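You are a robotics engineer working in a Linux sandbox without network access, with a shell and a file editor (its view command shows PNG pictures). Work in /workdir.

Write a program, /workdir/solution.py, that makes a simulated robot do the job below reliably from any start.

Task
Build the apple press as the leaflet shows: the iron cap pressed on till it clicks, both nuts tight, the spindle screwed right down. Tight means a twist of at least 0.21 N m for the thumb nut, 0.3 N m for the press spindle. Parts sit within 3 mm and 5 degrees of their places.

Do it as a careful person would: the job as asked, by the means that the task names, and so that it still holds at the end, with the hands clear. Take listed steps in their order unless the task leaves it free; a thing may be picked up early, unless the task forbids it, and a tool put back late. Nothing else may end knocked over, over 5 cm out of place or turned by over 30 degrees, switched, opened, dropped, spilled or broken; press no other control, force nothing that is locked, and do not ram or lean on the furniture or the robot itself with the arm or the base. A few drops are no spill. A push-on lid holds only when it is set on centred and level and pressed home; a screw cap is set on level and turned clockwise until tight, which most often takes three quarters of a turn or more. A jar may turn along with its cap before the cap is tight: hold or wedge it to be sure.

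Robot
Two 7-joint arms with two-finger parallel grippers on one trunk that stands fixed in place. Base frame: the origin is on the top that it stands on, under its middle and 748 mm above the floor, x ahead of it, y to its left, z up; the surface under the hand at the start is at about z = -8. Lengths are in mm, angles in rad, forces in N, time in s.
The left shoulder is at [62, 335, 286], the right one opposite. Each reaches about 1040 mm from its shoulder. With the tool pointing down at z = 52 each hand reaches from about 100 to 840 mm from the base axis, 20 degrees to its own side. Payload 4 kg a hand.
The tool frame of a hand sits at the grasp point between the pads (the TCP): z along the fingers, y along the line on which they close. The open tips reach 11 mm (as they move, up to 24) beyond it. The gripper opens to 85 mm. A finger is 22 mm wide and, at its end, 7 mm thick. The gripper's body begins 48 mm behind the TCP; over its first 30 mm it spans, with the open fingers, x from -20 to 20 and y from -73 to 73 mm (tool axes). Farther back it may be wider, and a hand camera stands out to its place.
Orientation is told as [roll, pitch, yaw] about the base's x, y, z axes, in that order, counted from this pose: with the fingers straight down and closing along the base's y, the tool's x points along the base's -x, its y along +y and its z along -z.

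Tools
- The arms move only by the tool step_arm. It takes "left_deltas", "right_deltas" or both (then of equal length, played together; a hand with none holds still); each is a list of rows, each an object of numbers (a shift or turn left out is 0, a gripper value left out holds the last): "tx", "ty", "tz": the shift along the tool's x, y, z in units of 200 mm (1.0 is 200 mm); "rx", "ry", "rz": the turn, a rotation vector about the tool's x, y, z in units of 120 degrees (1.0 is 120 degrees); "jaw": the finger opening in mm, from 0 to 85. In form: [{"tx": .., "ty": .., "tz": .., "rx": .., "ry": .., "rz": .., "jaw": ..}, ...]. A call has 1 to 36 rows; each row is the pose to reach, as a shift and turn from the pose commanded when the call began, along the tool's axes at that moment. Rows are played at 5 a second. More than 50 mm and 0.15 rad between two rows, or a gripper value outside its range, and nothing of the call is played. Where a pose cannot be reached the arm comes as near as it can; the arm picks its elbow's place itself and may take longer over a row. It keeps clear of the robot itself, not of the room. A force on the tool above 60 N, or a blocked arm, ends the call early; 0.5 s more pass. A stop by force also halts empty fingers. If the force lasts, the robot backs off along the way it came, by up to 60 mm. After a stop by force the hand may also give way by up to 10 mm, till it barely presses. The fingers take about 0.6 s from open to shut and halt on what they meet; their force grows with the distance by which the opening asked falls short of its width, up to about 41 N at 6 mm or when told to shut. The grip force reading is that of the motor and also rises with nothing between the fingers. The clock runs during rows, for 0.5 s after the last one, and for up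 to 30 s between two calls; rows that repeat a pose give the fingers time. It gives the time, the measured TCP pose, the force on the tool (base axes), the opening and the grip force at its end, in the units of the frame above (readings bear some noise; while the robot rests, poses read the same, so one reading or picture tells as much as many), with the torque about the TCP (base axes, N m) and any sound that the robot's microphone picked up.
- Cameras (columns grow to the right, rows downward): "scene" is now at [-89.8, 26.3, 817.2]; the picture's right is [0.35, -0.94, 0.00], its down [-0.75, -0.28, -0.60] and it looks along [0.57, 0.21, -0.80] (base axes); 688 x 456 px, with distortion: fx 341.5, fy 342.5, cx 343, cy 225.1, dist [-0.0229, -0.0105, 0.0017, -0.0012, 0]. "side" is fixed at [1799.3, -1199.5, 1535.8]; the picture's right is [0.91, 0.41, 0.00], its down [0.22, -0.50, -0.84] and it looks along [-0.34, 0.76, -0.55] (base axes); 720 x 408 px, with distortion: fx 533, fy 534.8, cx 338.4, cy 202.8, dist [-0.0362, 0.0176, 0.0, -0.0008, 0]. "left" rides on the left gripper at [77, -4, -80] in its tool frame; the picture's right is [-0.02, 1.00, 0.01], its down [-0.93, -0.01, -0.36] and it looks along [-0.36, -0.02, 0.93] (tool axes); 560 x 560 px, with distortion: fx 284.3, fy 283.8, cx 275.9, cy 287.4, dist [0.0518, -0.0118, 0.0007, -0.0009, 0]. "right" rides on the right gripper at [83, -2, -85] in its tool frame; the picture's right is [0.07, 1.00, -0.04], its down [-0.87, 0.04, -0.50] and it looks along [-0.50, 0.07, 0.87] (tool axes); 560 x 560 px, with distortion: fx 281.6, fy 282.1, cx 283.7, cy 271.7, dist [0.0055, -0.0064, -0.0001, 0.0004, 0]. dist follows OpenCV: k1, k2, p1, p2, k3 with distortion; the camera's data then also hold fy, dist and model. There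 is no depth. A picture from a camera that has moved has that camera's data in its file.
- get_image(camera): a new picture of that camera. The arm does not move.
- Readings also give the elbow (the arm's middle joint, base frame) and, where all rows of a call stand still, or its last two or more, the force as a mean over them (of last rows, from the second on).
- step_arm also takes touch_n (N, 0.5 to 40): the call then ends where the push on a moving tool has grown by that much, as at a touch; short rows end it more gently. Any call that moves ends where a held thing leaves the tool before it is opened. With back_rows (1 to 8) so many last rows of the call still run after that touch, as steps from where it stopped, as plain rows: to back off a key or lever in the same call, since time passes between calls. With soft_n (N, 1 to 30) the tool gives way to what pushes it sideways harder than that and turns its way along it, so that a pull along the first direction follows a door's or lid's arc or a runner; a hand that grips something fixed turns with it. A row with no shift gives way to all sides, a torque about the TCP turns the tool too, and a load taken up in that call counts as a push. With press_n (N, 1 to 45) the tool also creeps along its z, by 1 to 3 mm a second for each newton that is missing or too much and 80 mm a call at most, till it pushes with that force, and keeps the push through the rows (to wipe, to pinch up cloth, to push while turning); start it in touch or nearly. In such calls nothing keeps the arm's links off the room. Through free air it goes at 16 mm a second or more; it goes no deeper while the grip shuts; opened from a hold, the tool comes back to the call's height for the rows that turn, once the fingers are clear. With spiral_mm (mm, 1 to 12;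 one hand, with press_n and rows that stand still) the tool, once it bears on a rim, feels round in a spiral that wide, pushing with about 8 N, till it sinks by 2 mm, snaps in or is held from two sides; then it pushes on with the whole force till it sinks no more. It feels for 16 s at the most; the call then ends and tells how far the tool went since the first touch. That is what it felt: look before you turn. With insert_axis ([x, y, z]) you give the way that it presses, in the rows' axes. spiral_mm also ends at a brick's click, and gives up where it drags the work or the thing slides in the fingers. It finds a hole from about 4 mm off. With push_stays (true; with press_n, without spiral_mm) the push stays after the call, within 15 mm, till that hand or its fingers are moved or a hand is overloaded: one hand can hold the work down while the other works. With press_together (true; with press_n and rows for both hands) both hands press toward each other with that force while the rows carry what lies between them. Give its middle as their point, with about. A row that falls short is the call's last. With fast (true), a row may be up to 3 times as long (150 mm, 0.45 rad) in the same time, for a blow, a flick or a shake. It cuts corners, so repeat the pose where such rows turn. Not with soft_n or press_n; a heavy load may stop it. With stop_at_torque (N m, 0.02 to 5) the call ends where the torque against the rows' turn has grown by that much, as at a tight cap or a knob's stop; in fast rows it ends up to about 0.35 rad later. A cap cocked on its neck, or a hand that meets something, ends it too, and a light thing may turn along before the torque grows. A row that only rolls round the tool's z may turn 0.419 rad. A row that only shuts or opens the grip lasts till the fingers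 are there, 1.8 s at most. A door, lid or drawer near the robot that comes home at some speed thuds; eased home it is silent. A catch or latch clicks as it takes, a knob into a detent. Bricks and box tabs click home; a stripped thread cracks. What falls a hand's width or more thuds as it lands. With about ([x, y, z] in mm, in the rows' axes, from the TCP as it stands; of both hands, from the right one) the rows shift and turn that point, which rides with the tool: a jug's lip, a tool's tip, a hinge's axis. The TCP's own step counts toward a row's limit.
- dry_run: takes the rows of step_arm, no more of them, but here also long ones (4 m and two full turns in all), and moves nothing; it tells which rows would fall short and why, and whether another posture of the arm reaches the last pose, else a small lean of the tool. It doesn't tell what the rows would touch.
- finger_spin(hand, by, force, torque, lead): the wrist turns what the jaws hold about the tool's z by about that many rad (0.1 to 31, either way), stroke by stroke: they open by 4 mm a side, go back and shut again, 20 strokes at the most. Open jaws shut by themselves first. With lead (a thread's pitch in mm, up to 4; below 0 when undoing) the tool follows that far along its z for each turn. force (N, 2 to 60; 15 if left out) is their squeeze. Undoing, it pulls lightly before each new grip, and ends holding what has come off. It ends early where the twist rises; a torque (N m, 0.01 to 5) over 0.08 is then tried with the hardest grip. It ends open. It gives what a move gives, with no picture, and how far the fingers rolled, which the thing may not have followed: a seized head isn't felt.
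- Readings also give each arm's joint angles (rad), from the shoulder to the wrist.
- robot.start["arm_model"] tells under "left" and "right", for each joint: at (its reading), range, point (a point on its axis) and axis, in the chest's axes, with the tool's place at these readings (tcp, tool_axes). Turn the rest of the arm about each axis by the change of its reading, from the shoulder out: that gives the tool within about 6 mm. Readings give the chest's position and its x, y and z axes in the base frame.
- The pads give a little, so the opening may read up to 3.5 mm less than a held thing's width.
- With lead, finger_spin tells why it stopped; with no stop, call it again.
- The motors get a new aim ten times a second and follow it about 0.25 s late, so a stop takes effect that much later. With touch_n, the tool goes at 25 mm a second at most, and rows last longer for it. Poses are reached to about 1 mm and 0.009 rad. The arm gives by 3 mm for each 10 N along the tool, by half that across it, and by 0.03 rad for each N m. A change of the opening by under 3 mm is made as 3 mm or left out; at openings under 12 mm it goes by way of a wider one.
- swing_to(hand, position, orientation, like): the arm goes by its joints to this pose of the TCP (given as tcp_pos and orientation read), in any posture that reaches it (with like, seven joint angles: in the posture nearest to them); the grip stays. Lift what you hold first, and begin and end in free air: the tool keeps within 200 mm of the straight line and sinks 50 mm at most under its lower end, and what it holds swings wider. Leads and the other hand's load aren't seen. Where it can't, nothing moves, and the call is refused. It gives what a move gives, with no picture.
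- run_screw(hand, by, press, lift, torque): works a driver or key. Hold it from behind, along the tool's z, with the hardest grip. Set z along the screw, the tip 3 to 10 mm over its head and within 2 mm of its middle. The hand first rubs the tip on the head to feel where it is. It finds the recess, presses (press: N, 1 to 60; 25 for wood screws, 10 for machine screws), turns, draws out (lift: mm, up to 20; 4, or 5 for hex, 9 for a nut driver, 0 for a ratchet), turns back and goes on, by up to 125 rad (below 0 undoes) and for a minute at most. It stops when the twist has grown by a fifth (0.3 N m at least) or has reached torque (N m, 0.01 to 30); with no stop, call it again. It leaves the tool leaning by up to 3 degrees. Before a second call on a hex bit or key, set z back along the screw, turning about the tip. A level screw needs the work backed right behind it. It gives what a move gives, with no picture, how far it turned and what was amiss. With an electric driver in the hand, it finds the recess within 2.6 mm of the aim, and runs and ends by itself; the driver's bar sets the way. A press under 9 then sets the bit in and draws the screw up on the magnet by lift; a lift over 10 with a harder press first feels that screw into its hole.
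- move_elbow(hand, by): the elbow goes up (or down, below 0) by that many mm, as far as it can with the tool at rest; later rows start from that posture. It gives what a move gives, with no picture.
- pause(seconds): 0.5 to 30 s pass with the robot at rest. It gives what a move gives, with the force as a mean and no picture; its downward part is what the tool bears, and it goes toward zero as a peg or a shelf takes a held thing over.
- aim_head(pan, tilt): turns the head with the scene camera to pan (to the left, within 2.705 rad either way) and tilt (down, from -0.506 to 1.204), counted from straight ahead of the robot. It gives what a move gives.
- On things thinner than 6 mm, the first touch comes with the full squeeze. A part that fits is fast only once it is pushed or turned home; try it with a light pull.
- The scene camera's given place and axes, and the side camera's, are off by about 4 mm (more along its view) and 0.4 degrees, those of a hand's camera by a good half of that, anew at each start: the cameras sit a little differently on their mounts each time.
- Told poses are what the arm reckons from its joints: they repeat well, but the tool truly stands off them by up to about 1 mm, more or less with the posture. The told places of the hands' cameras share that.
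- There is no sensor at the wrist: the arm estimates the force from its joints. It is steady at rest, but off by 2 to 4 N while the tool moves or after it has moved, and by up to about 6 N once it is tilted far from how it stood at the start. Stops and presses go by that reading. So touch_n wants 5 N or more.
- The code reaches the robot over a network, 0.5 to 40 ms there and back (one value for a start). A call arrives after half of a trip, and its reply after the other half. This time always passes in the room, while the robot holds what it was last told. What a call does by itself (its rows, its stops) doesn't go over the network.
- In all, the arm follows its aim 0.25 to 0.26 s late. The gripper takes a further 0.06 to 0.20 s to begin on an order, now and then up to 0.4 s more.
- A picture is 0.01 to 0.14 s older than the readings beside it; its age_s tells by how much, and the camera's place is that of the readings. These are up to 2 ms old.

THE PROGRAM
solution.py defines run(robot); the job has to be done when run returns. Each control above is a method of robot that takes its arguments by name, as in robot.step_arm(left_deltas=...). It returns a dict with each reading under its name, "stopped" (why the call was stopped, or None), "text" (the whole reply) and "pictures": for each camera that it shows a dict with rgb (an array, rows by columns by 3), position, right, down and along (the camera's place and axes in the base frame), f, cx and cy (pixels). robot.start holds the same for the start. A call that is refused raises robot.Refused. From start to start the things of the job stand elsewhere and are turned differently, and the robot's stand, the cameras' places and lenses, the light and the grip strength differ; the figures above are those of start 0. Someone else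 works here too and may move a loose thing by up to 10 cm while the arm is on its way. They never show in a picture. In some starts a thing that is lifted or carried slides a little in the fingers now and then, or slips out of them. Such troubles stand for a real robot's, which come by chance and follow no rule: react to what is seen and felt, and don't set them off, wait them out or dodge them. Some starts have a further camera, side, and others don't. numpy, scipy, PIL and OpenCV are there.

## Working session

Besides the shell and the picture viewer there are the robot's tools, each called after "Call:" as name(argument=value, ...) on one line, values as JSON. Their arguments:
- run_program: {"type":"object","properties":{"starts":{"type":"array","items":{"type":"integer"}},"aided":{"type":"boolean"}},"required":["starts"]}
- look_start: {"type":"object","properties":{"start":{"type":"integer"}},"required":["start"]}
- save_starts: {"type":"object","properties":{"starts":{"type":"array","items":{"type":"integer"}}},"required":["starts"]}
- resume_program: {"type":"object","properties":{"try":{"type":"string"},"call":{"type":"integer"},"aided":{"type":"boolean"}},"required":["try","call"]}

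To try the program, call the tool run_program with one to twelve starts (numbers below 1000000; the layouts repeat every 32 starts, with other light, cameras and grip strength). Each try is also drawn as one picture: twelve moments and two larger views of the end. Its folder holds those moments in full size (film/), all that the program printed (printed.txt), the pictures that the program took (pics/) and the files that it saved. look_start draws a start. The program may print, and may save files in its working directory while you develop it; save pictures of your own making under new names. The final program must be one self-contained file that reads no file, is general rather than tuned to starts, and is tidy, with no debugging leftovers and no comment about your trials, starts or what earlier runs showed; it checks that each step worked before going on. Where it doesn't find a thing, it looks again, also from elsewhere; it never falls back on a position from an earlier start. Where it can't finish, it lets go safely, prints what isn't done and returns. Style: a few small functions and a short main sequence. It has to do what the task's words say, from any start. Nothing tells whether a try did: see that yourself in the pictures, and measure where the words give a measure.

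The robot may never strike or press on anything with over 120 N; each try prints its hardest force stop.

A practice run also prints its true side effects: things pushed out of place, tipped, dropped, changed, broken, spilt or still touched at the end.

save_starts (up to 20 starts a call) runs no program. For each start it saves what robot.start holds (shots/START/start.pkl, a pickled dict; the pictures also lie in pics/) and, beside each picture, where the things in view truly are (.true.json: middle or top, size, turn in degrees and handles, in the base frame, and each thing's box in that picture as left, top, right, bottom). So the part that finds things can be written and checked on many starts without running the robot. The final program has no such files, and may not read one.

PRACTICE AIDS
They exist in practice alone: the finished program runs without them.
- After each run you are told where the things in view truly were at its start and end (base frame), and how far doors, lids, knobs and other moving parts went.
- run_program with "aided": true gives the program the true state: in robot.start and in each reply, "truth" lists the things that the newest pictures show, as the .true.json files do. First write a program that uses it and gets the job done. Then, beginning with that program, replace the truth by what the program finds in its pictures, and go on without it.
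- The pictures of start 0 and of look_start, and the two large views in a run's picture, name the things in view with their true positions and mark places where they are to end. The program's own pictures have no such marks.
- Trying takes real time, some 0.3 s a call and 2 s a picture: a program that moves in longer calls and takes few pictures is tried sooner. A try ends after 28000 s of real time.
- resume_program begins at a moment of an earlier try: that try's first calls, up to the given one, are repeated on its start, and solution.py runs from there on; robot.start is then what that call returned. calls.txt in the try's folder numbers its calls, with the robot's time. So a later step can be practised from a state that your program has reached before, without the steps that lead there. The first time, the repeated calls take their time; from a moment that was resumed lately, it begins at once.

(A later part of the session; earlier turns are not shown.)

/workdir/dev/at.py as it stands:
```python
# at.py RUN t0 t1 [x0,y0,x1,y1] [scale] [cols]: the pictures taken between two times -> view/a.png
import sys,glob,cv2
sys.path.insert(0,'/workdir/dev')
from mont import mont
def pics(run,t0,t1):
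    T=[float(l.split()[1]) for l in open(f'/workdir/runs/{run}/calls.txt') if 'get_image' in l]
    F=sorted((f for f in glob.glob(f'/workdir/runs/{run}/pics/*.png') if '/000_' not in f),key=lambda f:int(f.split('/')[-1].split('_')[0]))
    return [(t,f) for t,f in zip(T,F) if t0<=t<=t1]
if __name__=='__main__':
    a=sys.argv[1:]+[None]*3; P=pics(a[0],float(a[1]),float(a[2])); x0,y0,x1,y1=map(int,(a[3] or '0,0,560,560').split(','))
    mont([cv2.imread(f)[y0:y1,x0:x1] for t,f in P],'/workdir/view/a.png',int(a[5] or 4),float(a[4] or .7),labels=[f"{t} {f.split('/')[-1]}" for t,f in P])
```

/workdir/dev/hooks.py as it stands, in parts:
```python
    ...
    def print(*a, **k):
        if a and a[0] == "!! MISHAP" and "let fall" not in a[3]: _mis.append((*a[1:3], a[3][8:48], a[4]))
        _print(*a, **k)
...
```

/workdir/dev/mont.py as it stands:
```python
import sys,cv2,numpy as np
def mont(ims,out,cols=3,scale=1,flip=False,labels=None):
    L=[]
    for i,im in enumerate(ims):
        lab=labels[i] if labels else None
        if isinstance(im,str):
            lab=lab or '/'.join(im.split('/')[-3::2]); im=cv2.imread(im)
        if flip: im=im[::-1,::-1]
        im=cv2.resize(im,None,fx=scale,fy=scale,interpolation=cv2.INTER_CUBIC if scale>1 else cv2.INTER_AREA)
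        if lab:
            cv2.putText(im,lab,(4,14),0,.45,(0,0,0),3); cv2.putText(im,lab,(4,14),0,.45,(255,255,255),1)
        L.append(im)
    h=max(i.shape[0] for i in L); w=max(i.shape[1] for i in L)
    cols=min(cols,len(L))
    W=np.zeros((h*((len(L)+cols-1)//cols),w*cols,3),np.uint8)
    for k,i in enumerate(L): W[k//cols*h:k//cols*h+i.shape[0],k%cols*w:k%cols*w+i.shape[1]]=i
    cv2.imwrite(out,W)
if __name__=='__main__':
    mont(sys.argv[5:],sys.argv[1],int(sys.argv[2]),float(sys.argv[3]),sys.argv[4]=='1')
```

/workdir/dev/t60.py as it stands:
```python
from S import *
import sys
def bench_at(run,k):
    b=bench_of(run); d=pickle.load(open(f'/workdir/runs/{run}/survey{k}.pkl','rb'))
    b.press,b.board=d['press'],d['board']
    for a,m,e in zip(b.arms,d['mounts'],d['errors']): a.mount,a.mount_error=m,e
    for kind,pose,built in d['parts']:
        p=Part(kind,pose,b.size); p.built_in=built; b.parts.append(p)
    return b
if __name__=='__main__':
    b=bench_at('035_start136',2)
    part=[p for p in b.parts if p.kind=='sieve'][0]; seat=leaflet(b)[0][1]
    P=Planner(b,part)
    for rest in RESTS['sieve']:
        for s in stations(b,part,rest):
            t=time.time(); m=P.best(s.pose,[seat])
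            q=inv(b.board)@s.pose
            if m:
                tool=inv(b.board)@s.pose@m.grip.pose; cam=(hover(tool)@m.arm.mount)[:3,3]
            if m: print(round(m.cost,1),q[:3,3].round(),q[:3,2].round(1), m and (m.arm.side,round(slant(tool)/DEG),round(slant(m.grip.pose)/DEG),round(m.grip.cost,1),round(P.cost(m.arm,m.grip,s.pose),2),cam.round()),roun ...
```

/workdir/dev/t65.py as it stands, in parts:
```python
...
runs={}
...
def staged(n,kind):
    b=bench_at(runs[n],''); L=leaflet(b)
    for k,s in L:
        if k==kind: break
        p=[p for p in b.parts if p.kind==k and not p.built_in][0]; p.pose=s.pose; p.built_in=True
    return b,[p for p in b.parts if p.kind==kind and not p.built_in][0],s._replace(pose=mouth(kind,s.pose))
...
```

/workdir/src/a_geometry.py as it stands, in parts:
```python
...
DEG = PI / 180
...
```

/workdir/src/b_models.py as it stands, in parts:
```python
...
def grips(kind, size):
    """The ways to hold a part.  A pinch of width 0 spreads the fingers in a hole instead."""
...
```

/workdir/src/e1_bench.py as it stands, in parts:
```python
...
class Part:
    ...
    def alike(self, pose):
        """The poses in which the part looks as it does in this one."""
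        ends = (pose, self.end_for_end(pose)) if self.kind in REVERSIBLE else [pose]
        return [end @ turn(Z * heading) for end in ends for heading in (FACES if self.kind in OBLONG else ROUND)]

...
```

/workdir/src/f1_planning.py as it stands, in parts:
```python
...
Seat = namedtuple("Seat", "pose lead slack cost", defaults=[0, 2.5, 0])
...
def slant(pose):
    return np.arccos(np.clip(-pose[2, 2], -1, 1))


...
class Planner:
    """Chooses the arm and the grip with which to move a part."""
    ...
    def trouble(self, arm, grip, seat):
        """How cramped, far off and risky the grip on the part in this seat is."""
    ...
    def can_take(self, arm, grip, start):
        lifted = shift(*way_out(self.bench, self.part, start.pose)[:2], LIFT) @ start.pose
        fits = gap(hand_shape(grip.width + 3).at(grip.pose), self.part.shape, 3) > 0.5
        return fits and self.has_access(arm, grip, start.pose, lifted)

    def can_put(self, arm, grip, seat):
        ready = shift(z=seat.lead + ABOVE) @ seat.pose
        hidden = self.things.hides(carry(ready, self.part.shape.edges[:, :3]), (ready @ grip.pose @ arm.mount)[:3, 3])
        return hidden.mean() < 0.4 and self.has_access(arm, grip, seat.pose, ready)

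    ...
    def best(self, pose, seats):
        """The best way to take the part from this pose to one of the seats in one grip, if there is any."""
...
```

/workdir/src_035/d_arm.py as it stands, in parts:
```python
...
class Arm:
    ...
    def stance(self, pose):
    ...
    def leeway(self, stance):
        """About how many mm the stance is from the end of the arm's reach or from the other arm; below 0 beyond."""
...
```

```bash
cd /workdir; for f in runs/0[23][0-9]_*/printed.txt; do awk -v F=${f:5:12} '/^== /{g=$0; sub("FLIP ","",g); split(g,a," "); on=(a[4]>10 && a[2]!="spindle"); fl=($2=="FLIP")?"F":"" } on&&/ shut /{s=$0; sub(/ f \[.*\] o /," o ",s); sub(/^ *[0-9.]+ /,"",s); gsub(/ +/," ",s); print a[2],a[4],a[5],a[6],fl,F,s; on=0}' $f; done | sort -k1,1 -k2,2n | cut -c1-125
```

```text
beam 15 15 0.0  032_start89/ shut 28.0 [ 0.4 0.66 0.54 -0.37 -0.13 -0.4 ] o 28.4 20.9 []
beam 15 15 0.7  021_start42/ shut 29.5 [-0.03 0.5 0.04 0.3 0.01 -0.1 ] o 29.6 39.0 []
beam 15 15 0.7  021_start43/ shut 28.6 [-0.31 0.32 1.06 -0.06 0.17 -0.23] o 28.8 29.9 []
beam 15 15 0.7  025_start47/ shut 29.6 [ 0.02 0.68 -0.59 -0.09 0.26 0.3 ] o 30.1 34.5 []
beam 15 15 0.7  025_start57/ shut 28.0 [-0.15 0.07 0.22 0.19 0.25 0.13] o 28.4 21.7 []
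beam 15 15 0.7  026_start106 shut 29.5 [-0.31 -0.48 0.87 0.01 -0.02 0.25] o 30.1 32.3 []
beam 15 15 0.7  028_start60/ shut 29.3 [-0. 0.02 1.11 -0.15 -0.12 0.28] o 30.0 26.3 []
beam 15 15 0.7  028_start63/ shut 28.3 [-0.36 0.39 0.16 -0.03 0.32 0.36] o 28.9 21.0 []
beam 15 15 0.7  029_start118 shut 27.4 [-0.18 -0.19 0.4 0.01 -0.23 0.44] o 27.6 24.1 []
beam 15 15 0.7  029_start121 shut 28.0 [-0.07 -0.79 -0.13 0.21 -0.16 -0.07] o 28.6 25.4 []
beam 15 15 0.7  029_start121 shut 28.0 [0.19 0.32 0.35 0.07 0. 0.34] o 28.6 24.3 []
beam 15 15 0.7  030_start72/ shut 28.8 [-0.39 -0.94 0.51 0.36 0.07 -0.19] o 29.2 37.1 []
beam 15 15 0.7  030_start73/ shut 29.1 [-0.11 -0.61 0.33 -0.2 0.03 0.42] o 29.6 28.9 []
beam 15 15 0.7  030_start74/ shut 29.4 [ 0.77 -0.14 -0.23 -0.27 -0.11 -0.14] o 29.6 35.0 []
beam 15 15 0.7  030_start75/ shut 28.6 [ 0.56 -0.28 0.97 -0.23 0.05 0.04] o 28.8 29.1 []
beam 15 15 0.7  030_start79/ shut 29.6 [-0.41 -0.16 -0.02 -0.19 0.18 -0.07] o 30.0 35.9 []
beam 15 15 0.7  032_start86/ shut 27.4 [-0.19 0.24 0.6 -0.14 -0.04 0.32] o 27.6 25.0 []
beam 15 15 0.7  032_start92/ shut 29.4 [-0.33 -0.08 -0.19 0.21 0.16 0.03] o 29.6 26.5 []
beam 15 15 0.7  032_start95/ shut 28.3 [ 0.12 -0.13 0.09 0.05 -0.09 0.05] o 28.8 30.8 []
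beam 15 15 0.7  035_start127 shut 28.3 [0.11 0.39 0.54 0.45 0.12 0.17] o 28.8 21.7 []
beam 15 15 0.7  035_start137 shut 29.1 [-0.04 0.87 1.12 0.26 0.07 -0.45] o 29.7 35.6 []
beam 15 15 0.7  035_start143 shut 29.6 [-0.37 -0.61 -0.09 0.11 0.4 0.1 ] o 30.0 20.2 []
beam 15 15 0.7  035_start159 shut 28.3 [-0.08 -0.22 -0.53 -0.18 0.03 -0.07] o 28.8 43.6 []
beam 15 15 0.7  036_start106 shut 29.5 [-0.02 -0.64 0.49 -0.05 -0.17 0.02] o 29.6 31.5 []
beam 15 15 0.7  036_start118 shut 27.4 [ 0.44 0.26 0.19 -0.07 -0.03 0.02] o 27.6 23.8 []
beam 15 15 3.7  029_start101 shut 26.1 [-0.33 0. 1.37 0.01 0.13 0.03] o 25.2 34.2 []
beam 15 15 3.7  029_start69/ shut 26.2 [ 0.1 0.23 0.84 -0.22 -0.45 0.1 ] o 25.2 22.3 []
beam 15 15 5.7  035_start133 shut 26.1 [-0.43 -0.6 0.67 -0.13 0.29 0.15] o 25.1 21.8 []
beam 15 15 5.7  036_start101 shut 26.1 [ 0.46 -0.73 1.45 0.07 -0.33 0.23] o 25.2 33.7 []
beam 15 15 6.0  035_start133 shut 26.1 [-0.33 0.04 0.18 0.18 0.01 0.01] o 24.0 21.6 []
beam 25 30 0.0  028_start58/ shut 29.1 [-0.11 0.22 0.37 0.3 0.31 0.18] o 29.6 36.0 []
beam 25 30 0.0  032_start90/ shut 29.0 [-0.06 0.21 -0.11 0.09 0.11 0.28] o 29.2 24.6 []
beam 30 30 1.0  028_start61/ shut 29.5 [-0.3 -0.09 -0.33 0.06 0.32 0.01] o 29.9 25.2 []
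beam 30 30 1.0  029_start101 shut 27.6 [ 0.31 -0.45 1.34 0.07 0.18 0.05] o 28.0 33.8 []
beam 30 30 1.0  035_start157 shut 29.5 [-0.14 0.21 -0.35 -0.19 0.08 -0.5 ] o 30.0 28.7 []
beam 30 30 1.0  036_start101 shut 27.6 [ 0.05 0.01 0.96 0.47 -0.31 0.2 ] o 28.0 33.9 []
beam 30 30 1.3  021_start66/ shut 28.2 [ 0.42 0.63 0.72 0.19 0.18 -0.18] o 28.3 23.0 []
beam 30 30 1.3  029_start69/ shut 27.7 [ 0.71 -0.76 -0.84 -0.12 -0.15 -0.17] o 28.1 23.0 []
beam 30 30 1.7  020_start14/ shut 27.5 [0.15 0.06 0.6 0.07 0.09 0.4 ] o 27.9 39.9 []
beam 30 30 1.7  020_start2/p shut 28.2 [-0.45 0.4 -0.37 -0.06 -0.15 0.37] o 28.4 24.9 []
beam 45 45 1.0  036_start100 shut 28.7 [ 0.03 0.12 0.95 -0.07 0.01 0.1 ] o 29.3 29.2 []
beam 45 45 1.0  036_start100 shut 28.7 [ 0.22 -0.26 1.2 0.05 -0.23 0.08] o 29.3 28.3 []
beam 45 45 1.0  036_start100 shut 28.7 [ 0.36 0.05 1.31 -0.28 -0.05 -0.03] o 29.3 28.8 []
beam 45 45 1.7  029_start119 shut 28.4 [-0.24 0.41 0.07 -0.28 0.13 -0.15] o 28.8 29.8 []
beam 45 45 1.7  032_start87/ shut 28.5 [-0.04 -0.02 0.31 0.18 0.16 -0.22] o 28.8 34.6 []
beam 45 45 1.7  036_start100 shut 28.7 [-0.15 0.53 -0.29 -0.32 -0.08 -0.44] o 29.3 29.2 []
beam 45 45 2.0  025_start55/ shut 28.5 [ 0.74 -0.38 0.6 0.22 -0.14 0.06] o 28.8 37.2 []
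beam 45 45 2.0  036_start121 shut 28.0 [ 0.22 0.78 -0.03 0.41 0.01 -0.12] o 28.6 24.7 []
beam 60 60 2.3  028_start69/ shut 27.6 [-0.1 -0.91 0.16 0.29 0.04 -0.07] o 28.1 22.5 []
cap 15 15 0.7  029_start118 shut 33.2 [-0.09 0.01 0.17 -0.01 -0.01 -0.18] o 33.2 24.3 []
cap 15 15 0.7  032_start86/ shut 33.1 [-0.47 -0.05 0.52 0.01 -0.25 -0.02] o 33.2 25.4 []
cap 15 15 0.7  036_start118 shut 33.1 [-0.8 -0.29 0.03 -0.31 -0.03 -0.06] o 33.2 24.0 []
cap 15 15 1.0  030_start75/ shut 34.5 [-0.18 0.46 -0.12 0.14 0.12 0.13] o 34.9 28.9 []
cap 16 15 8.7 F 036_start100 shut 34.7 [-0.39 -0.61 -0.41 0.19 0.16 0.04] o 34.4 28.9 []
cap 20 15 0.7  021_start43/ shut 34.5 [ 0.74 0.12 0.72 -0.3 0.05 0.01] o 34.5 30.2 []
cap 30 150 4.9  036_start100 shut 34.7 [ 0.06 -0.27 0.12 -0.38 -0. -0.11] o 34.4 29.5 []
cap 30 150 4.9  036_start106 shut 35.6 [-0.22 -0.18 0.29 -0.15 0.37 -0.16] o 35.5 31.4 []
cap 30 150 4.9  036_start96/ shut 34.7 [ 0.08 0.42 0.97 0.32 -0.1 0.06] o 34.0 39.8 []
cap 30 30 1.3  021_start45/ shut 34.1 [-0.04 0.13 0.62 0.04 0.08 0.14] o 34.3 21.7 []
cap 30 30 1.3  029_start109 shut 34.1 [-0.02 -0.1 0.04 0.12 0.21 0.13] o 34.3 43.6 []
cap 30 30 1.3  030_start77/ shut 34.1 [-0.15 -0.31 0.21 0.08 -0.23 0.28] o 34.5 31.8 []
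cap 30 60 0.0  036_start106 shut 35.6 [-0.32 0.61 0.07 -0.12 0.18 -0.16] o 35.2 32.0 []
cap 30 60 0.0  036_start96/ shut 34.7 [-0.04 0.24 0.4 0.12 -0.44 -0.1 ] o 34.7 39.8 []
cap 30 60 11.1 F 036_start106 shut 35.6 [ 0.33 0.26 -0.09 -0.03 0.07 -0.31] o 35.5 31.2 []
cap 33 60 0.7  036_start100 shut 34.7 [-0.58 0.46 0.1 0.15 -0.25 -0.09] o 34.8 28.7 []
cap 60 30 13.6 F 036_start96/ shut 34.7 [-0.64 0.16 -0.38 0.14 -0.17 0.01] o 34.4 40.4 []
cap 60 30 16.9 F 036_start100 shut 34.7 [ 0.22 0.11 0.53 -0.22 -0.09 0.13] o 34.8 28.7 []
cap 60 30 7.0 F 036_start100 shut 34.7 [ 0.81 -0.1 -0.72 -0. 0.03 0.14] o 34.4 28.8 []
cap 60 30 7.5 F 036_start96/ shut 34.7 [-0.08 0.12 0.68 -0.1 0.11 -0.01] o 34.0 39.5 []
cap 60 30 7.7 F 036_start106 shut 35.6 [ 0.24 0.7 0.68 -0.25 0. 0.02] o 35.5 31.9 []
hoop 15 165 0.7  036_start121 shut 15.1 [ 0.03 0.4 0.21 0.06 -0.13 0.07] o 13.9 24.7 []
hoop 15 165 2.7  036_start106 shut 6.0 [-0.87 -0.26 -0.2 -0.17 -0.2 -0.21] o 5.6 30.3 []
hoop 30 60 5.8 F 036_start118 shut 14.8 [ 0.01 0.08 -0.01 -0.01 -0.07 -0.04] o 13.9 24.2 []
hoop 30 60 5.9 F 036_start101 shut 14.9 [ 0.47 -0.16 -0.28 -0.34 -0.15 0.18] o 14.4 33.4 []
hoop 30 60 6.4 F 036_start136 shut 15.6 [ 0.13 0.45 -0.75 0.35 0.17 0. ] o 13.2 32.5 []
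hoop 30 60 7.1 F 036_start100 shut 15.5 [-0.51 0.43 0.04 0.34 -0.02 -0.32] o 13.1 29.2 []
hoop 30 62 6.6 F 036_start106 shut 15.9 [ 0.46 -0.28 0.07 0.11 -0.22 0.23] o 14.4 31.8 []
hoop 30 62 6.6 F 036_start121 shut 15.1 [-0.28 -0.01 0.87 -0.25 -0.13 -0.34] o 14.3 24.9 []
hoop 30 66 6.6 F 036_start109 shut 15.3 [-0.28 0.13 0.44 0.13 -0.01 -0.23] o 13.3 44.1 []
hoop 60 30 0.0  036_start100 shut 15.5 [ 0.92 -0.38 2.69 -0.42 -0.64 -0.07] o 13.7 29.2 []
hoop 60 30 0.0  036_start101 shut 14.9 [ 0.4 -0.92 1.86 -0.86 -0.25 -0.16] o 12.8 33.7 []
hoop 60 30 0.0  036_start121 shut 15.1 [ 0.67 0.75 -0.21 0.05 -0.06 0.18] o 13.3 24.9 []
hoop 62 30 0.0  036_start106 shut 15.9 [ 1.04 0.83 1.67 0.43 -0.84 0.12] o 14.1 31.8 []
hoop 90 0 4.4 F 036_start106 shut 6.0 [-0.01 -0.27 -0.32 0.27 -0.13 0.23] o 5.6 30.0 []
nut 13 90 0.7  036_start118 shut 26.8 [ 0.24 0.1 -0.33 0.01 -0.28 -0.29] o 27.3 23.4 []
nut 15 75 0.0  036_start100 shut 28.1 [ 0.16 -0.6 -0.04 0.36 -0. -0.14] o 27.9 28.7 []
nut 19 75 1.3  029_start101 shut 27.1 [-0.19 -0.11 -0.29 0.13 0.08 0.25] o 27.2 34.1 []
nut 22 135 4.0  030_start73/ shut 28.5 [-0.23 0.12 0.62 0.01 0.01 0.06] o 29.1 28.7 []
nut 24 75 1.7  036_start96/ shut 28.1 [ 0.04 0.26 0.82 -0.04 -0.41 0.28] o 28.4 39.7 []
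nut 30 150 4.9  035_start143 shut 29.0 [-0.11 -0.05 0.54 0.14 -0.13 0.07] o 29.2 21.1 []
nut 30 150 4.9  036_start100 shut 28.1 [ 0.21 0.16 -0.21 -0.03 -0.28 0.01] o 28.9 28.7 []
nut 30 150 4.9  036_start101 shut 27.1 [ 0.01 -0.01 -0.61 0.1 -0.13 -0.1 ] o 27.2 33.7 []
nut 30 150 4.9  036_start101 shut 27.1 [0.17 0.86 0.28 0.37 0.02 0.36] o 27.2 33.1 []
nut 30 150 4.9  036_start106 shut 28.9 [ 0.11 0.13 1.11 -0.35 0.13 -0.25] o 29.6 32.2 []
nut 30 150 4.9  036_start118 shut 26.8 [ 0.09 -0.18 -0.04 0.11 -0.02 0.04] o 27.3 23.9 []
nut 30 60 10.1 F 036_start106 shut 28.9 [-0.39 -0.01 -0.04 -0.33 -0.05 -0.17] o 28.8 31.5 []
nut 30 60 10.1 F 036_start96/ shut 28.1 [ 0.06 -0.78 0.82 0.29 0.15 -0.05] o 28.8 39.4 []
nut 45 45 11.3 F 036_start121 shut 27.4 [-0.28 -0.21 -0.05 0.16 -0.09 0.43] o 27.9 24.4 []
nut 45 45 12.3 F 036_start100 shut 28.1 [-0.62 -0.48 0.32 0.23 -0.33 0.26] o 28.9 28.8 []
nut 45 45 15.8 F 036_start118 shut 26.8 [-0.25 -0.04 0.4 -0.16 -0.1 0.03] o 27.6 23.8 []
nut 45 45 16.7 F 036_start101 shut 27.1 [ 0.43 -0.52 0.18 -0.17 0.07 0.39] o 28.0 33.6 []
nut 60 30 12.2 F 036_start101 shut 27.1 [ 0.29 0.37 -0.53 -0.35 0.07 -0.23] o 27.6 33.2 []
nut 60 30 12.2 F 036_start118 shut 26.8 [-0.5 -0.15 -0.02 0.29 0.09 -0.28] o 27.6 23.4 []
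nut 60 30 7.3 F 036_start100 shut 28.1 [ 0.46 -0.57 0.52 0.19 -0. -0.21] o 28.9 29.1 []
nut 60 30 7.3 F 036_start106 shut 28.9 [-0.19 0.06 0.31 -0.15 0.11 0.03] o 29.6 31.3 []
plunger 11 0 0.0  021_start42/ shut 27.9 [-0.21 -0.23 0.09 0.37 0.02 0.06] o 27.5 38.8 []
plunger 11 0 0.0  032_start84/ shut 26.5 [-0.35 -0.17 -0.46 -0.3 -0.14 0.18] o 26.0 37.7 []
plunger 12 0 0.0  028_start69/ shut 26.1 [ 0.23 -0.06 0.3 -0.09 -0.07 -0.2 ] o 25.9 22.9 []
plunger 14 0 0.0  021_start44/ shut 26.9 [-0.19 0.05 0.29 0.06 0.17 -0.22] o 26.9 36.4 []
plunger 14 0 0.0  029_start108 shut 26.9 [-0.46 -0.02 -0.29 0.06 -0.26 -0.14] o 26.4 30.4 []
plunger 14 0 0.0  030_start76/ shut 26.9 [-0.27 -0.15 -0.13 -0.04 0.31 -0.4 ] o 26.9 34.8 []
plunger 17 90 0.0  029_start69/ shut 26.2 [ 0.41 -0.12 0.1 -0.07 0.2 0.26] o 25.9 22.9 []
plunger 19 30 0.0  032_start86/ shut 25.9 [ 0.69 -0.04 0.99 -0.15 0.11 0.18] o 25.6 25.0 []
plunger 21 30 0.0  021_start43/ shut 27.0 [-0.12 -0.87 0.44 -0.39 0.08 -0.02] o 26.5 29.9 []
plunger 21 30 0.0  030_start75/ shut 27.0 [ 0.26 -0.09 0.16 -0.18 0.25 0.1 ] o 26.6 28.7 []
plunger 23 85 0.0  029_start69/ shut 26.2 [-0.48 0.39 0.35 0.28 0.04 -0.15] o 25.9 23.2 []
plunger 24 85 0.0  029_start69/ shut 26.2 [ 0.69 -0.56 0.86 -0.03 0.24 -0.02] o 25.6 22.6 []
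plunger 25 85 0.0  029_start69/ shut 26.2 [-0.16 -0.05 0.7 -0.1 -0.17 -0.1 ] o 25.6 22.5 []
plunger 62 45 0.0  029_start118 shut 25.9 [ 0.2 -0.64 0.31 0.05 0.45 0.17] o 25.7 24.0 []
ring 12 0 0.7  025_start48/ shut 0.0 [-0.14 0.12 0.11 -0.03 0.4 -0.23] o 19.6 0.0 []
ring 13 0 0.7  030_start80/ shut 0.0 [ 0.11 0.63 0.14 0.23 -0.21 -0.18] o 19.5 0.1 []
ring 13 0 0.7  035_start144 shut 0.0 [-0.22 -0.4 -0.49 0.49 0.18 0.09] o 19.6 0.1 []
ring 14 0 0.7  025_start49/ shut 0.0 [-0.07 -0.12 -0.53 0.01 -0.04 -0.45] o 18.7 0.1 []
ring 15 0 0.7  030_start81/ shut 0.0 [-0.26 0.1 0.46 -0.03 0.05 -0.13] o 18.4 0.1 []
ring 16 0 0.7  029_start122 shut 0.0 [-0. 0.38 0.36 0.07 0.02 -0.17] o 18.8 0.1 []
ring 30 0 0.7  029_start116 shut 0.0 [-0.29 -0.12 0.27 0.04 -0.12 0.39] o 18.9 0.0 []
sieve 15 105 5.9  035_start136 shut 32.1 [ 0.41 0.08 -0.01 0.15 0.36 -0. ] o 31.9 33.0 []
sieve 15 105 5.9  035_start136 shut 32.1 [-0.49 0.36 0.74 -0.34 -0.31 -0.09] o 31.9 32.3 []
sieve 15 15 0.0  027_start108 shut 3.8 [ 0.6 -0.01 0.48 -0.18 0.21 0.03] o 0.0 24.2 []
sieve 15 75 5.9  036_start100 shut 32.0 [-0.73 -0.4 0.49 -0.09 -0.28 0.07] o 31.9 29.0 []
sieve 15 75 5.9  036_start106 shut 32.8 [-0.93 -0.08 0.3 -0.1 0.06 0.01] o 32.8 32.3 []
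sieve 15 75 5.9  036_start121 shut 31.2 [ 0.06 0.39 0.57 -0.31 -0.06 -0.07] o 31.3 24.9 []
sieve 15 75 5.9  036_start121 shut 31.2 [ 0.09 -0.06 0.09 0.04 -0.05 -0.16] o 30.9 24.7 []
sieve 15 75 5.9  036_start121 shut 31.2 [ 0.14 -0.25 0.19 0.11 -0.11 0.03] o 30.9 24.1 []
sieve 15 75 5.9  036_start121 shut 31.2 [ 0.48 0.13 -0.11 -0.22 -0.22 -0.02] o 31.3 24.6 []
sieve 15 75 5.9  036_start121 shut 31.2 [ 0.61 0.19 2.08 -0.08 0.13 -0.17] o 0.0 15.1 []
sieve 21 15 0.0  027_start108 shut 3.8 [ 0.19 0.34 0.18 0.28 0.31 -0.22] o 0.0 24.8 []
sieve 30 30 0.0  029_start109 shut 3.8 [-0.12 -0.02 0.22 0.36 0.01 0.13] o 3.9 39.5 []
sieve 30 30 0.0  029_start109 shut 3.8 [-0.17 0.19 0.46 -0.07 -0.15 0.15] o 3.5 39.6 []
sieve 30 30 0.0  029_start109 shut 3.8 [-0.28 -0.19 -0.31 -0.12 -0.13 0.35] o 3.5 40.2 []
sieve 30 60 0.0  029_start109 shut 3.8 [ 0.46 -0.01 0.39 -0. 0.2 -0.03] o 3.5 40.1 []
sieve 30 60 7.0  036_start121 shut 31.2 [ 2.42 -2.31 2.55 -0.68 -0.21 -0.02] o 5.1 23.1 []
sieve 30 60 7.0  036_start136 shut 32.1 [ 0.06 0.14 0.43 0.09 0.17 -0.21] o 0.0 26.2 []
sieve 30 60 7.0  036_start136 shut 32.1 [ 0.53 0.16 0.74 -0.1 0.17 0.04] o 0.0 23.5 []
sieve 30 60 7.0  036_start136 shut 32.1 [ 0.61 0.54 -0.25 -0.4 -0.12 -0.25] o 0.0 27.1 []
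sieve 30 60 7.0  036_start136 shut 32.1 [ 0.76 0.07 1.06 -0.01 -0.31 -0.24] o 0.0 26.7 ['stopped in row 1 (left hand): the he
sieve 30 60 7.0  036_start136 shut 32.1 [-0.13 0.32 0.41 -0.06 -0.11 0.25] o 0.0 26.4 []
sieve 30 60 7.0  036_start136 shut 32.1 [-0.18 0.26 0.08 -0.08 -0.15 0.01] o 0.0 26.3 []
sieve 30 60 7.3  036_start136 shut 32.1 [ 0.27 0.28 0.32 0.15 -0.31 -0.42] o 31.9 32.7 []
sieve 45 45 11.2 F 036_start109 shut 31.5 [-0.39 0.3 -0.57 -0.18 -0.06 0.19] o 0.0 33.6 []
sieve 45 45 15.8 F 036_start118 shut 30.5 [-1.09 0.21 -0.11 0.04 0.09 0.24] o 0.0 20.0 []
sieve 45 45 15.9 F 036_start101 shut 30.8 [ 0.37 -0.01 -0.08 0.45 0.03 -0.11] o 0.0 26.3 []
sieve 60 30 9.0 F 036_start96/ shut 32.0 [-0.06 0.18 0.17 -0.2 -0.01 -0.03] o 0.0 31.2 []
sieve 60 30 9.1 F 036_start106 shut 32.8 [-0.41 -0.22 -0.26 -0.14 -0.09 -0.12] o 0.0 25.3 []
sieve 60 30 9.2 F 036_start136 shut 32.1 [ 0.21 0.86 0.43 0.19 -0.05 -0.12] o 0.0 26.2 []
sieve 64 15 0.0  025_start50/ shut 3.7 [-0.18 -0.35 0.09 -0.43 0.14 0.2 ] o 0.0 23.3 []
sieve 75 15 8.3 F 036_start100 shut 32.0 [-0.62 -0.05 0.16 0.19 0.05 -0.06] o 30.8 28.7 []
sieve 75 15 8.3 F 036_start121 shut 31.2 [ 0.33 1.05 0.74 -0.01 0.08 0.11] o 31.3 24.9 []
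stave 15 105 5.6  026_start106 shut 25.7 [ 0.25 0.17 0.59 0.13 -0.23 -0.2 ] o 25.6 31.6 []
stave 15 15 0.0  021_start40/ shut 8.8 [-0.05 0.43 -0.43 -0.46 -0.09 0. ] o 9.0 29.7 ['stops so far: 3, the hardest at 83 N']
stave 15 15 0.0  021_start43/ shut 8.7 [0.08 0.14 0.38 0.06 0.04 0.16] o 8.7 29.9 []
stave 15 15 0.0  021_start44/ shut 8.6 [ 0.34 -0.26 -0.17 -0.1 -0.15 -0.33] o 8.7 36.8 []
stave 15 15 0.0  021_start66/ shut 8.6 [-0.38 0.65 0.69 -0.13 0.09 -0.34] o 8.4 22.6 []
stave 15 15 0.0  025_start47/ shut 9.0 [ 0.1 -0.08 0.29 0.33 -0.05 -0.24] o 8.8 33.6 []
stave 15 15 0.0  025_start47/ shut 9.0 [-0.52 0.34 0.31 0.14 -0. -0.16] o 8.8 33.7 []
stave 15 15 0.0  025_start54/ shut 8.3 [ 0. 0.19 1.25 0.06 0.02 -0.24] o 8.5 32.4 []
stave 15 15 0.0  025_start55/ shut 8.7 [ 0.47 0.6 0.58 -0. -0.36 0.38] o 8.4 36.3 []
stave 15 15 0.0  025_start56/ shut 8.8 [ 0.44 0.39 -0.27 -0.21 0.21 0.21] o 9.0 39.8 []
stave 15 15 0.0  028_start58/ shut 8.8 [-0.03 -0.47 0.12 -0.1 -0.02 -0.01] o 8.9 36.4 []
stave 15 15 0.0  028_start59/ shut 8.8 [ 0.04 0.53 -0.27 0.04 -0.24 -0.34] o 8.8 39.8 []
stave 15 15 0.0  028_start61/ shut 9.0 [ 0.01 0.01 -0.74 -0.1 -0.01 0.34] o 8.8 24.8 []
stave 15 15 0.0  029_start108 shut 8.7 [ 0.04 -0.04 -0.3 -0.29 -0.13 -0.01] o 8.8 30.9 []
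stave 15 15 0.0  029_start118 shut 8.3 [-0.02 -0.24 0.34 0.06 -0.18 -0.14] o 8.4 23.5 []
stave 15 15 0.0  029_start119 shut 8.6 [-0.33 0.64 0.66 0.02 -0. 0.32] o 8.8 29.6 []
stave 15 15 0.0  029_start120 shut 8.8 [-0.41 -0.36 -0.23 -0.13 -0.35 0.28] o 9.0 35.1 []
stave 15 15 0.0  030_start72/ shut 8.7 [-0.16 0.51 0.01 0.12 -0.38 0.08] o 9.0 36.7 []
stave 15 15 0.0  030_start73/ shut 8.8 [-0.42 -0.17 0.04 -0.02 0.03 0.22] o 8.8 29.0 []
stave 15 15 0.0  030_start75/ shut 8.7 [-0.15 -0.23 0.52 -0.01 -0.06 0.04] o 8.6 28.9 []
stave 15 15 0.0  030_start76/ shut 8.6 [ 0.36 0.15 0.63 0.02 0.15 -0.28] o 8.7 34.3 []
stave 15 15 0.0  030_start79/ shut 9.0 [ 0.31 -0. 0.2 0.01 -0.04 -0.06] o 8.7 35.6 []
stave 15 15 0.0  030_start79/ shut 9.0 [-0.38 0.07 0.58 -0.01 0.32 0.09] o 8.7 35.6 []
stave 15 15 0.0  032_start86/ shut 8.3 [-0.16 0.74 0.15 0.27 0.29 -0.4 ] o 8.4 24.9 []
stave 15 15 0.0  032_start86/ shut 8.3 [-0.17 0.16 0.63 -0.02 0.07 0.06] o 8.4 24.6 []
stave 15 15 0.0  032_start87/ shut 8.7 [-0.45 0.23 -0.11 -0.25 0.09 -0.35] o 8.8 35.2 []
stave 15 15 0.0  032_start88/ shut 8.8 [-0.47 0.4 0.06 -0.06 -0.3 -0.35] o 8.8 36.8 []
stave 15 15 0.0  032_start90/ shut 8.8 [ 0.34 0.43 0.32 0.04 -0.08 -0.16] o 8.8 25.0 []
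stave 15 15 0.0  032_start91/ shut 8.8 [-0.04 0.79 -0.65 -0.25 -0.3 -0.19] o 8.8 26.8 []
stave 15 15 0.0  032_start93/ shut 9.0 [-0.31 -0.75 0.17 -0.1 0.09 0.14] o 8.8 43.6 []
stave 15 15 0.0  032_start94/ shut 8.9 [-0.29 0.62 0.51 -0.42 0.13 0.17] o 8.8 37.1 []
stave 15 15 0.0  035_start137 shut 8.8 [0.2 0.28 0.9 0.05 0.08 0.13] o 8.8 36.0 []
stave 15 15 0.0  035_start142 shut 8.4 [-0.14 0.14 0.76 -0.15 -0.05 -0.07] o 8.4 29.9 []
stave 15 15 0.0  035_start143 shut 9.0 [-0.14 0.41 -0.81 0.04 -0.09 0.13] o 8.8 20.5 []
stave 15 15 0.0  035_start143 shut 9.0 [-0.42 -0.15 -0.64 0.18 0.44 -0.16] o 8.8 21.3 []
stave 15 15 0.0  035_start157 shut 9.0 [ 0.14 0.09 -0.35 -0.35 -0. -0.12] o 8.8 28.5 []
stave 15 15 0.0  036_start118 shut 8.3 [ 0.13 -0.51 0.13 -0.28 0.07 0.25] o 8.4 23.4 []
stave 15 15 0.0  036_start118 shut 8.3 [ 0.17 -0.32 -0.22 0.2 0.11 -0.08] o 8.4 23.9 []
stave 15 15 0.0  036_start136 shut 8.8 [0.43 0.27 0.49 0.29 0.16 0.12] o 8.8 32.8 []
stave 19 0 0.0  026_start102 shut 8.6 [ 0.13 -0.07 -0.65 -0.2 0.18 -0.04] o 8.8 33.0 []
stave 19 30 2.2  026_start102 shut 24.7 [-1.92 1.24 0.87 0.34 0.01 0.13] o 24.8 32.8 []
stave 25 90 4.7  029_start115 shut 25.7 [-0.18 0.03 0.28 -0.11 -0.32 0.09] o 25.8 39.6 []
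stave 29 45 3.2  026_start106 shut 25.7 [-0.04 -0.25 0.3 0.49 -0.01 0. ] o 25.6 31.4 []
stave 30 30 0.0  025_start55/ shut 8.7 [ 0.21 -0.5 0.02 0.36 -0.21 0.22] o 8.8 36.7 []
stave 30 30 0.0  025_start55/ shut 8.7 [ 0.37 0.03 0.1 0.14 -0.02 -0.27] o 8.8 36.3 []
stave 30 30 0.0  025_start55/ shut 8.7 [-0.57 0.17 -0.08 -0.25 -0.07 0.15] o 8.8 36.9 []
stave 30 30 0.0  029_start119 shut 8.6 [ 0.55 -0.24 -0.29 -0.09 -0.34 0.02] o 8.4 29.4 []
stave 30 30 0.0  032_start87/ shut 8.7 [-0.62 0.11 0.09 -0.13 0.05 -0.39] o 8.8 34.8 []
stave 30 30 1.3  025_start55/ shut 8.7 [-0.3 -0.38 0.77 0.22 0.01 -0.16] o 8.4 37.1 []
stave 30 30 1.3  029_start119 shut 8.6 [ 0.61 -0.42 1.58 -0.14 0.13 0.03] o 8.4 29.5 []
stave 30 30 1.3  032_start87/ shut 8.7 [ 0.64 -0.63 0.38 -0.09 -0.29 -0.07] o 8.8 35.3 []
stave 30 60 7.0  029_start109 shut 24.6 [-0.09 0.64 0.93 0.37 0.17 0.05] o 25.0 43.6 []
stave 37 45 3.7  026_start100 shut 25.0 [ 0.06 -0.37 0.42 0.38 0.28 0.1 ] o 25.3 28.2 []
stave 42 45 2.0  035_start142 shut 24.0 [-5.59 0.88 1.9 0.08 0.41 0.91] o 26.1 29.7 []
stave 44 75 0.7  029_start108 shut 8.7 [-0.42 -0.53 0.27 -0.32 -0.34 0.02] o 8.8 31.2 []
stave 45 45 7.6  026_start102 shut 24.7 [-0.23 0.42 -0.06 0.06 -0.15 -0.29] o 24.8 32.7 []
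stave 45 45 7.6  028_start67/ shut 24.9 [-0.49 0.04 0.08 0.33 0.08 0.11] o 0.0 32.6 []
stave 45 45 7.6  035_start142 shut 24.0 [ 0.09 -0.42 -0.02 -0.35 0.02 -0.29] o 24.1 30.0 []
stave 45 45 7.6  036_start101 shut 24.1 [-0.02 -0.36 0.19 -0.35 -0.01 0.23] o 24.0 33.6 []
stave 45 45 8.3  026_start106 shut 25.7 [-0.09 -0.56 0.21 -0.52 0.22 -0.11] o 25.6 31.6 []
stave 45 45 8.3  029_start115 shut 25.7 [-0.3 0.19 0.33 0.01 0.06 0.06] o 25.5 39.4 []
stave 45 45 8.8  026_start102 shut 24.7 [ 0. -0.27 0.39 0.37 -0.19 -0.02] o 24.8 33.2 []
stave 45 45 8.8  028_start70/ shut 24.7 [ 0.55 -0.8 0.49 -0.03 0.06 0.22] o 24.8 35.5 []
stave 51 45 2.9  029_start101 shut 8.4 [-0.48 0.28 0.02 -0.21 0.05 0.07] o 8.4 33.6 []
```

```bash
cd /workdir; show(){ awk -v A="$2" -v B="$3" '$0~A{f=1} f&&$0~B{exit} f' runs/036_start$1/printed.txt | grep -v ' at \[\|survey\|Looking\|elbow' | sed 's/ f \[.*\] o / o /; s/  */ /g' | cut -c1-130; echo; }; show 100 '== beam' '== nut' | head -48; show 101 '== beam' '== nut'; show 121 '== spindle' 'SUMMARY' | head -8; grep -h '== beam' runs/0[23][0-9]_start{100,68,36,132}/printed.txt
```

```text
== beam right 45 45 1.0 True 3.2 [ 0. -1. 169.]
 pregrasp [-0.39 -1.07 -0.29 -0.04 -0.09 0.01] (0.76, 144)
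1353.4 shut 28.7 [ 0.03 0.12 0.95 -0.07 0.01 0.1 ] o 29.3 29.2 []
 narrow 0.48 rolled 0.47
 hold [-0.51 0.02 0.83 0.06 -0.11 -0.08] 0.48
!! MISHAP 15 1 Failed('the beam does not show in the fingers') 1366.7 []
 hold [ 0.57 0.13 0.55 -0.07 0.27 -0.17] 0.57
 host [-0.33 -0.66 -0.17 0. -0. 0.05] (0.52, 14)
 down [ 0.05 -0.44 0.31 0.02 -0.26 0.07] [-4.4 0.6 2.5]
 in seat? [ 0.22 -0.22 1.21 -0.29 0.11 -0.38] 0.12
== beam left 45 45 1.0 True 3.3 [ 0. -0. 169.]
 pregrasp [-1.43 -0.06 0.01 -0.13 -0.05 -0.16] (0.77, 146)
1486.4 shut 28.7 [ 0.22 -0.26 1.2 0.05 -0.23 0.08] o 29.3 28.3 []
 hold [ 0.4 0.08 0.79 0.02 0.23 -0.07] 0.57
 host [ 0.24 -0.92 0.11 0. 0. -0.04] (0.28, 73)
 wider [ 0.3 -0.97 0.21 0. 0. -0.03] 0.28
!! MISHAP 15 2 Failed('the press is no longer where it was') 1494.0 []
 hold [-0.06 -0.02 0.18 0.08 -0.27 0.07] 0.58
 host [ 0. 0. 0. -0. 0. -0.] (0.0, 0)
 down [-0.17 -0.49 0.44 -0. 0.36 0.02] [ 1. -1.1 6.9]
 in seat? [-0.68 0.1 0.14 0.17 -0.17 0.15] 0.12
== beam left 45 45 1.0 True 3.6 [ -0. -0. 169.]
 pregrasp [-0.32 -0.61 -0.03 -0.13 -0.01 -0.02] (0.78, 144)
1602.5 shut 28.7 [ 0.36 0.05 1.31 -0.28 -0.05 -0.03] o 29.3 28.8 []
 hold [ 0.46 -0.13 1.11 -0. 0.27 -0.12] 0.58
 host [ 0.07 -0.48 0.02 0. 0. -0.04] (0.17, 70)
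 wider [ 0.02 -0.59 0.03 0. 0. -0.06] 0.17
!! MISHAP 15 3 Failed('the press is no longer where it was') 1610.3 []
 hold [-0.08 0.08 0.02 0.03 -0.06 0.11] 0.59
 host [-0. 0. 0. 0. -0. 0.] (0.0, 0)
 down [-1.07 0.2 0.18 -0.04 0. 0.26] [ 3.1 -1.5 6.7]
 in seat? [-0.79 -0.02 -0.11 -0.16 -0.33 -0.08] 0.12
== beam left 45 45 1.7 True 3.8 [ 0. -0. 169.]
 pregrasp [-0.57 0.58 0.09 0.04 -0.17 0.11] (0.83, 136)
1718.6 shut 28.7 [-0.15 0.53 -0.29 -0.32 -0.08 -0.44] o 29.3 29.2 []
 hold [ 0.92 -0.01 -0.8 0.14 -0.76 -0.27] 0.8
 host [-0.33 0.52 -0.13 0. 0. -0.01] (0.59, 76)
 down [ 0.41 0.02 0.82 0.11 0.15 -0.3 ] [0.9 0.4 1.8]
 seated [-0.61 -0.27 0.79 -0.32 -0.44 -0.31] 0.78

== beam right 15 15 5.7 True 7.0 [ 0. -0. 162.]
 pregrasp [-0. 0.17 -0. -0.01 0.03 0.01] (0.67, 156)
1169.7 shut 26.1 [ 0.46 -0.73 1.45 0.07 -0.33 0.23] o 25.2 33.7 []
 narrow 0.28 rolled 0.51
 hold [-0.07 0.89 0.6 -0.04 0. 0.03] 0.28
!! MISHAP 15 1 Failed('the beam does not show in the fingers') 1175.8 []
 narrow 0.31 rolled 0.51
 hold [-0.04 0.79 0.8 -0. 0. -0.08] 0.31
 in seat? [ 0.5 0.42 -0.47 -0.09 -0.43 -0.03] 0.13
 gone beam 0.38 [ 821.36 -222.03 14.62]
 gone nut 0.4 [607.42 33.8 10.14]
 found beam 0.68 0.73 [ 821. -222. 8.] [-0. -0.03 -1. ] next 0
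 found nut 0.4 0.8 [607. 34. 10.] [-0. 0. 1.] next 0
 studied [ 821. -222. 7.] [ 0. -0.02 -1. ] 0.66
!! MISHAP 15 2 Failed('the beam cannot be gripped where it lies') 1298.6 []
 in seat? [ 0.37 -0.07 0.26 0.18 -0.31 0.37] 0.12
 gone beam 0.63 [ 820.76 -222.29 8.92]
 found beam 0.55 0.73 [ 821. -222. 15.] [0. 0. 1.] next 0
== beam right 30 30 1.0 True 2.8 [ -0. -0. 162.]
 pregrasp [-0.37 -0.14 -0.01 0.06 0.04 -0.22] (0.72, 145)
1439.4 shut 27.6 [ 0.05 0.01 0.96 0.47 -0.31 0.2 ] o 28.0 33.9 []
 hold [-0.3 0.82 0.08 -0.01 -0.22 0.14] 0.67
 host [ 0.06 -0.31 0.19 0. 0. 0.11] (0.47, 307)
 down [-0.01 0.26 0.51 -0.14 0.14 -0.16] [ 0. -1.2 5.4]
 seated [-0.28 -0.2 0.25 -0.28 -0.42 0.05] 0.7

== spindle left 3 85 3.7 True 5.7 [ -1. 2. 172.]
 pregrasp [ 0.25 -0.34 0.18 -0.34 -0.12 -2.44] (0.47, 140)
2502.9 shut 10.9 [ 0.08 -0.22 0.38 -0.2 -0.09 -0.08] o 11.9 24.7 []
 narrow 0.38 rolled 0.43
 hold [-1.02 -0.02 5.44 -1.04 3.84 0.57] 0.38
 host [ 0.12 -0.01 0.13 0. 0. -0.02] (0.11, 260)
 wider [ 5.8 -0.77 0.31 0. 0. -0.23] 0.34
!! MISHAP 18 1 Failed('the press is no longer where it was') 2519.0 []
== beam right 0 0 0.0 True
== beam right 0 0 0.0 True
== beam right 45 45 1.0 True 3.2 [  0.  -1. 169.]
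== beam left 45 45 1.0 True 3.3 [  0.  -0. 169.]
== beam left 45 45 1.0 True 3.6 [ -0.  -0. 169.]
== beam left 45 45 1.7 True 3.8 [  0.  -0. 169.]
== beam right 0 0 0.0 Truegrep: runs/0[23][0-9]_start36/printed.txt: No such file or directory
```

```bash
cd /workdir/dev; cat > t70.py <<'EOF'
from t65 import *
b,part,seat=staged(4,'beam'); P=Planner(b,part)
m=P.best(part.pose,[seat]); print(m.arm.side,slant(m.grip.pose)/DEG,m.cost)
runs[4]='036_start100'
b,part,seat=staged(4,'beam'); P=Planner(b,part)
m=P.best(part.pose,[seat]); print(m.arm.side,slant(m.grip.pose)/DEG,m.cost)
for g in grips('beam',b.size):
    if g.cost<1.4 and slant(g.pose)<0.6:
        for arm in b.arms:
            a=[(round(float(P.trouble(arm,g,Seat(s))),2),round(arm.leeway(arm.stance(s@g.pose))),round(float(arm.stance(s@g.pose)[6]),2)) for s in part.alike(part.pose)]
            if min(a)[0]<99 or (g.cost==0 and slant(g.pose)<0.1): print(arm.side,round(slant(g.pose)/DEG),round(g.cost,1),a,[bool(P.can_take(arm,g,Seat(s))) for s in part.alike(part.pose)],[(round(float(P.trouble(arm,g,seat._replace(pose=s))),2),bool(P.can_put(arm,g,seat._replace(pose=s)))) for s in part.alike(seat.pose)])
EOF
python3 t70.py; python3 at.py 036_start100 1355 1370 0,0,560,560 0.8 3; cp ../view/a.png ../view/b1.png;  python3 at.py 036_start100 1488 1495 0,0,560,560 0.8 1; cp ../view/a.png ../view/b2.png; python3 at.py 036_start121 2505 2520 0,0,560,560 0.8 1; python3 -c "
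import cv2,numpy as np
cv2.imwrite('../view/a.png',np.hstack([cv2.imread('../view/%s.png'%n)[:448,:448] for n in ('b1','b2','a')]))"
```

```text
left 45.0 3.101978759685504
left 45.0 3.101978759685504
left 30 1.0 [(5.32, 55, -2.24), (inf, -230, 0.48)] [True, False] [(0.21, True), (0.27, True)]
right 30 1.0 [(5.22, 97, -1.16), (5.46, 49, 1.02)] [True, True] [(inf, False), (0.23, True)]
left 30 1.3 [(5.31, 56, -2.24), (inf, -230, 0.48)] [True, False] [(0.21, True), (0.26, True)]
right 30 1.3 [(5.22, 97, -1.16), (5.46, 49, 1.03)] [True, True] [(inf, False), (0.23, True)]
right 15 0.7 [(5.2, 99, -1.43), (5.26, 74, 1.18)] [True, True] [(inf, False), (0.23, True)]
right 15 1.0 [(5.2, 99, -1.43), (5.26, 73, 1.18)] [True, True] [(inf, False), (0.22, True)]
right 15 1.3 [(5.2, 99, -1.43), (5.26, 73, 1.18)] [True, True] [(inf, False), (0.22, True)]
left 0 0.0 [(inf, -85, -2.64), (inf, -85, 0.5)] [False, False] [(0.2, True), (0.2, True)]
right 0 0.0 [(5.21, 91, -1.72), (5.21, 91, 1.42)] [True, True] [(0.31, True), (0.31, True)]
right 0 0.7 [(5.21, 91, -1.72), (5.21, 91, 1.42)] [True, True] [(0.31, True), (0.31, True)]
right 0 1.0 [(5.21, 91, -1.72), (5.21, 91, 1.42)] [True, True] [(0.3, True), (0.3, True)]
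right 0 1.3 [(5.21, 90, -1.72), (5.21, 90, 1.42)] [True, True] [(0.3, True), (0.3, True)]
right 15 0.7 [(5.26, 74, -1.97), (5.2, 99, 1.71)] [True, True] [(0.23, True), (inf, False)]
right 15 1.0 [(5.26, 73, -1.97), (5.2, 99, 1.71)] [True, True] [(0.22, True), (inf, False)]
right 15 1.3 [(5.26, 73, -1.97), (5.2, 99, 1.71)] [True, True] [(0.22, True), (inf, False)]
right 30 0.7 [(5.46, 49, -2.12), (inf, 97, 1.98)] [True, True] [(0.24, True), (inf, False)]
left 30 1.0 [(inf, -230, -2.66), (5.32, 55, 0.9)] [False, True] [(0.27, True), (0.21, True)]
right 30 1.0 [(5.46, 49, -2.12), (5.22, 97, 1.98)] [True, True] [(0.23, True), (inf, False)]
left 30 1.3 [(inf, -230, -2.66), (5.31, 56, 0.9)] [False, True] [(0.26, True), (0.21, True)]
right 30 1.3 [(5.46, 49, -2.12), (5.22, 97, 1.98)] [True, True] [(0.23, True), (inf, False)]
```

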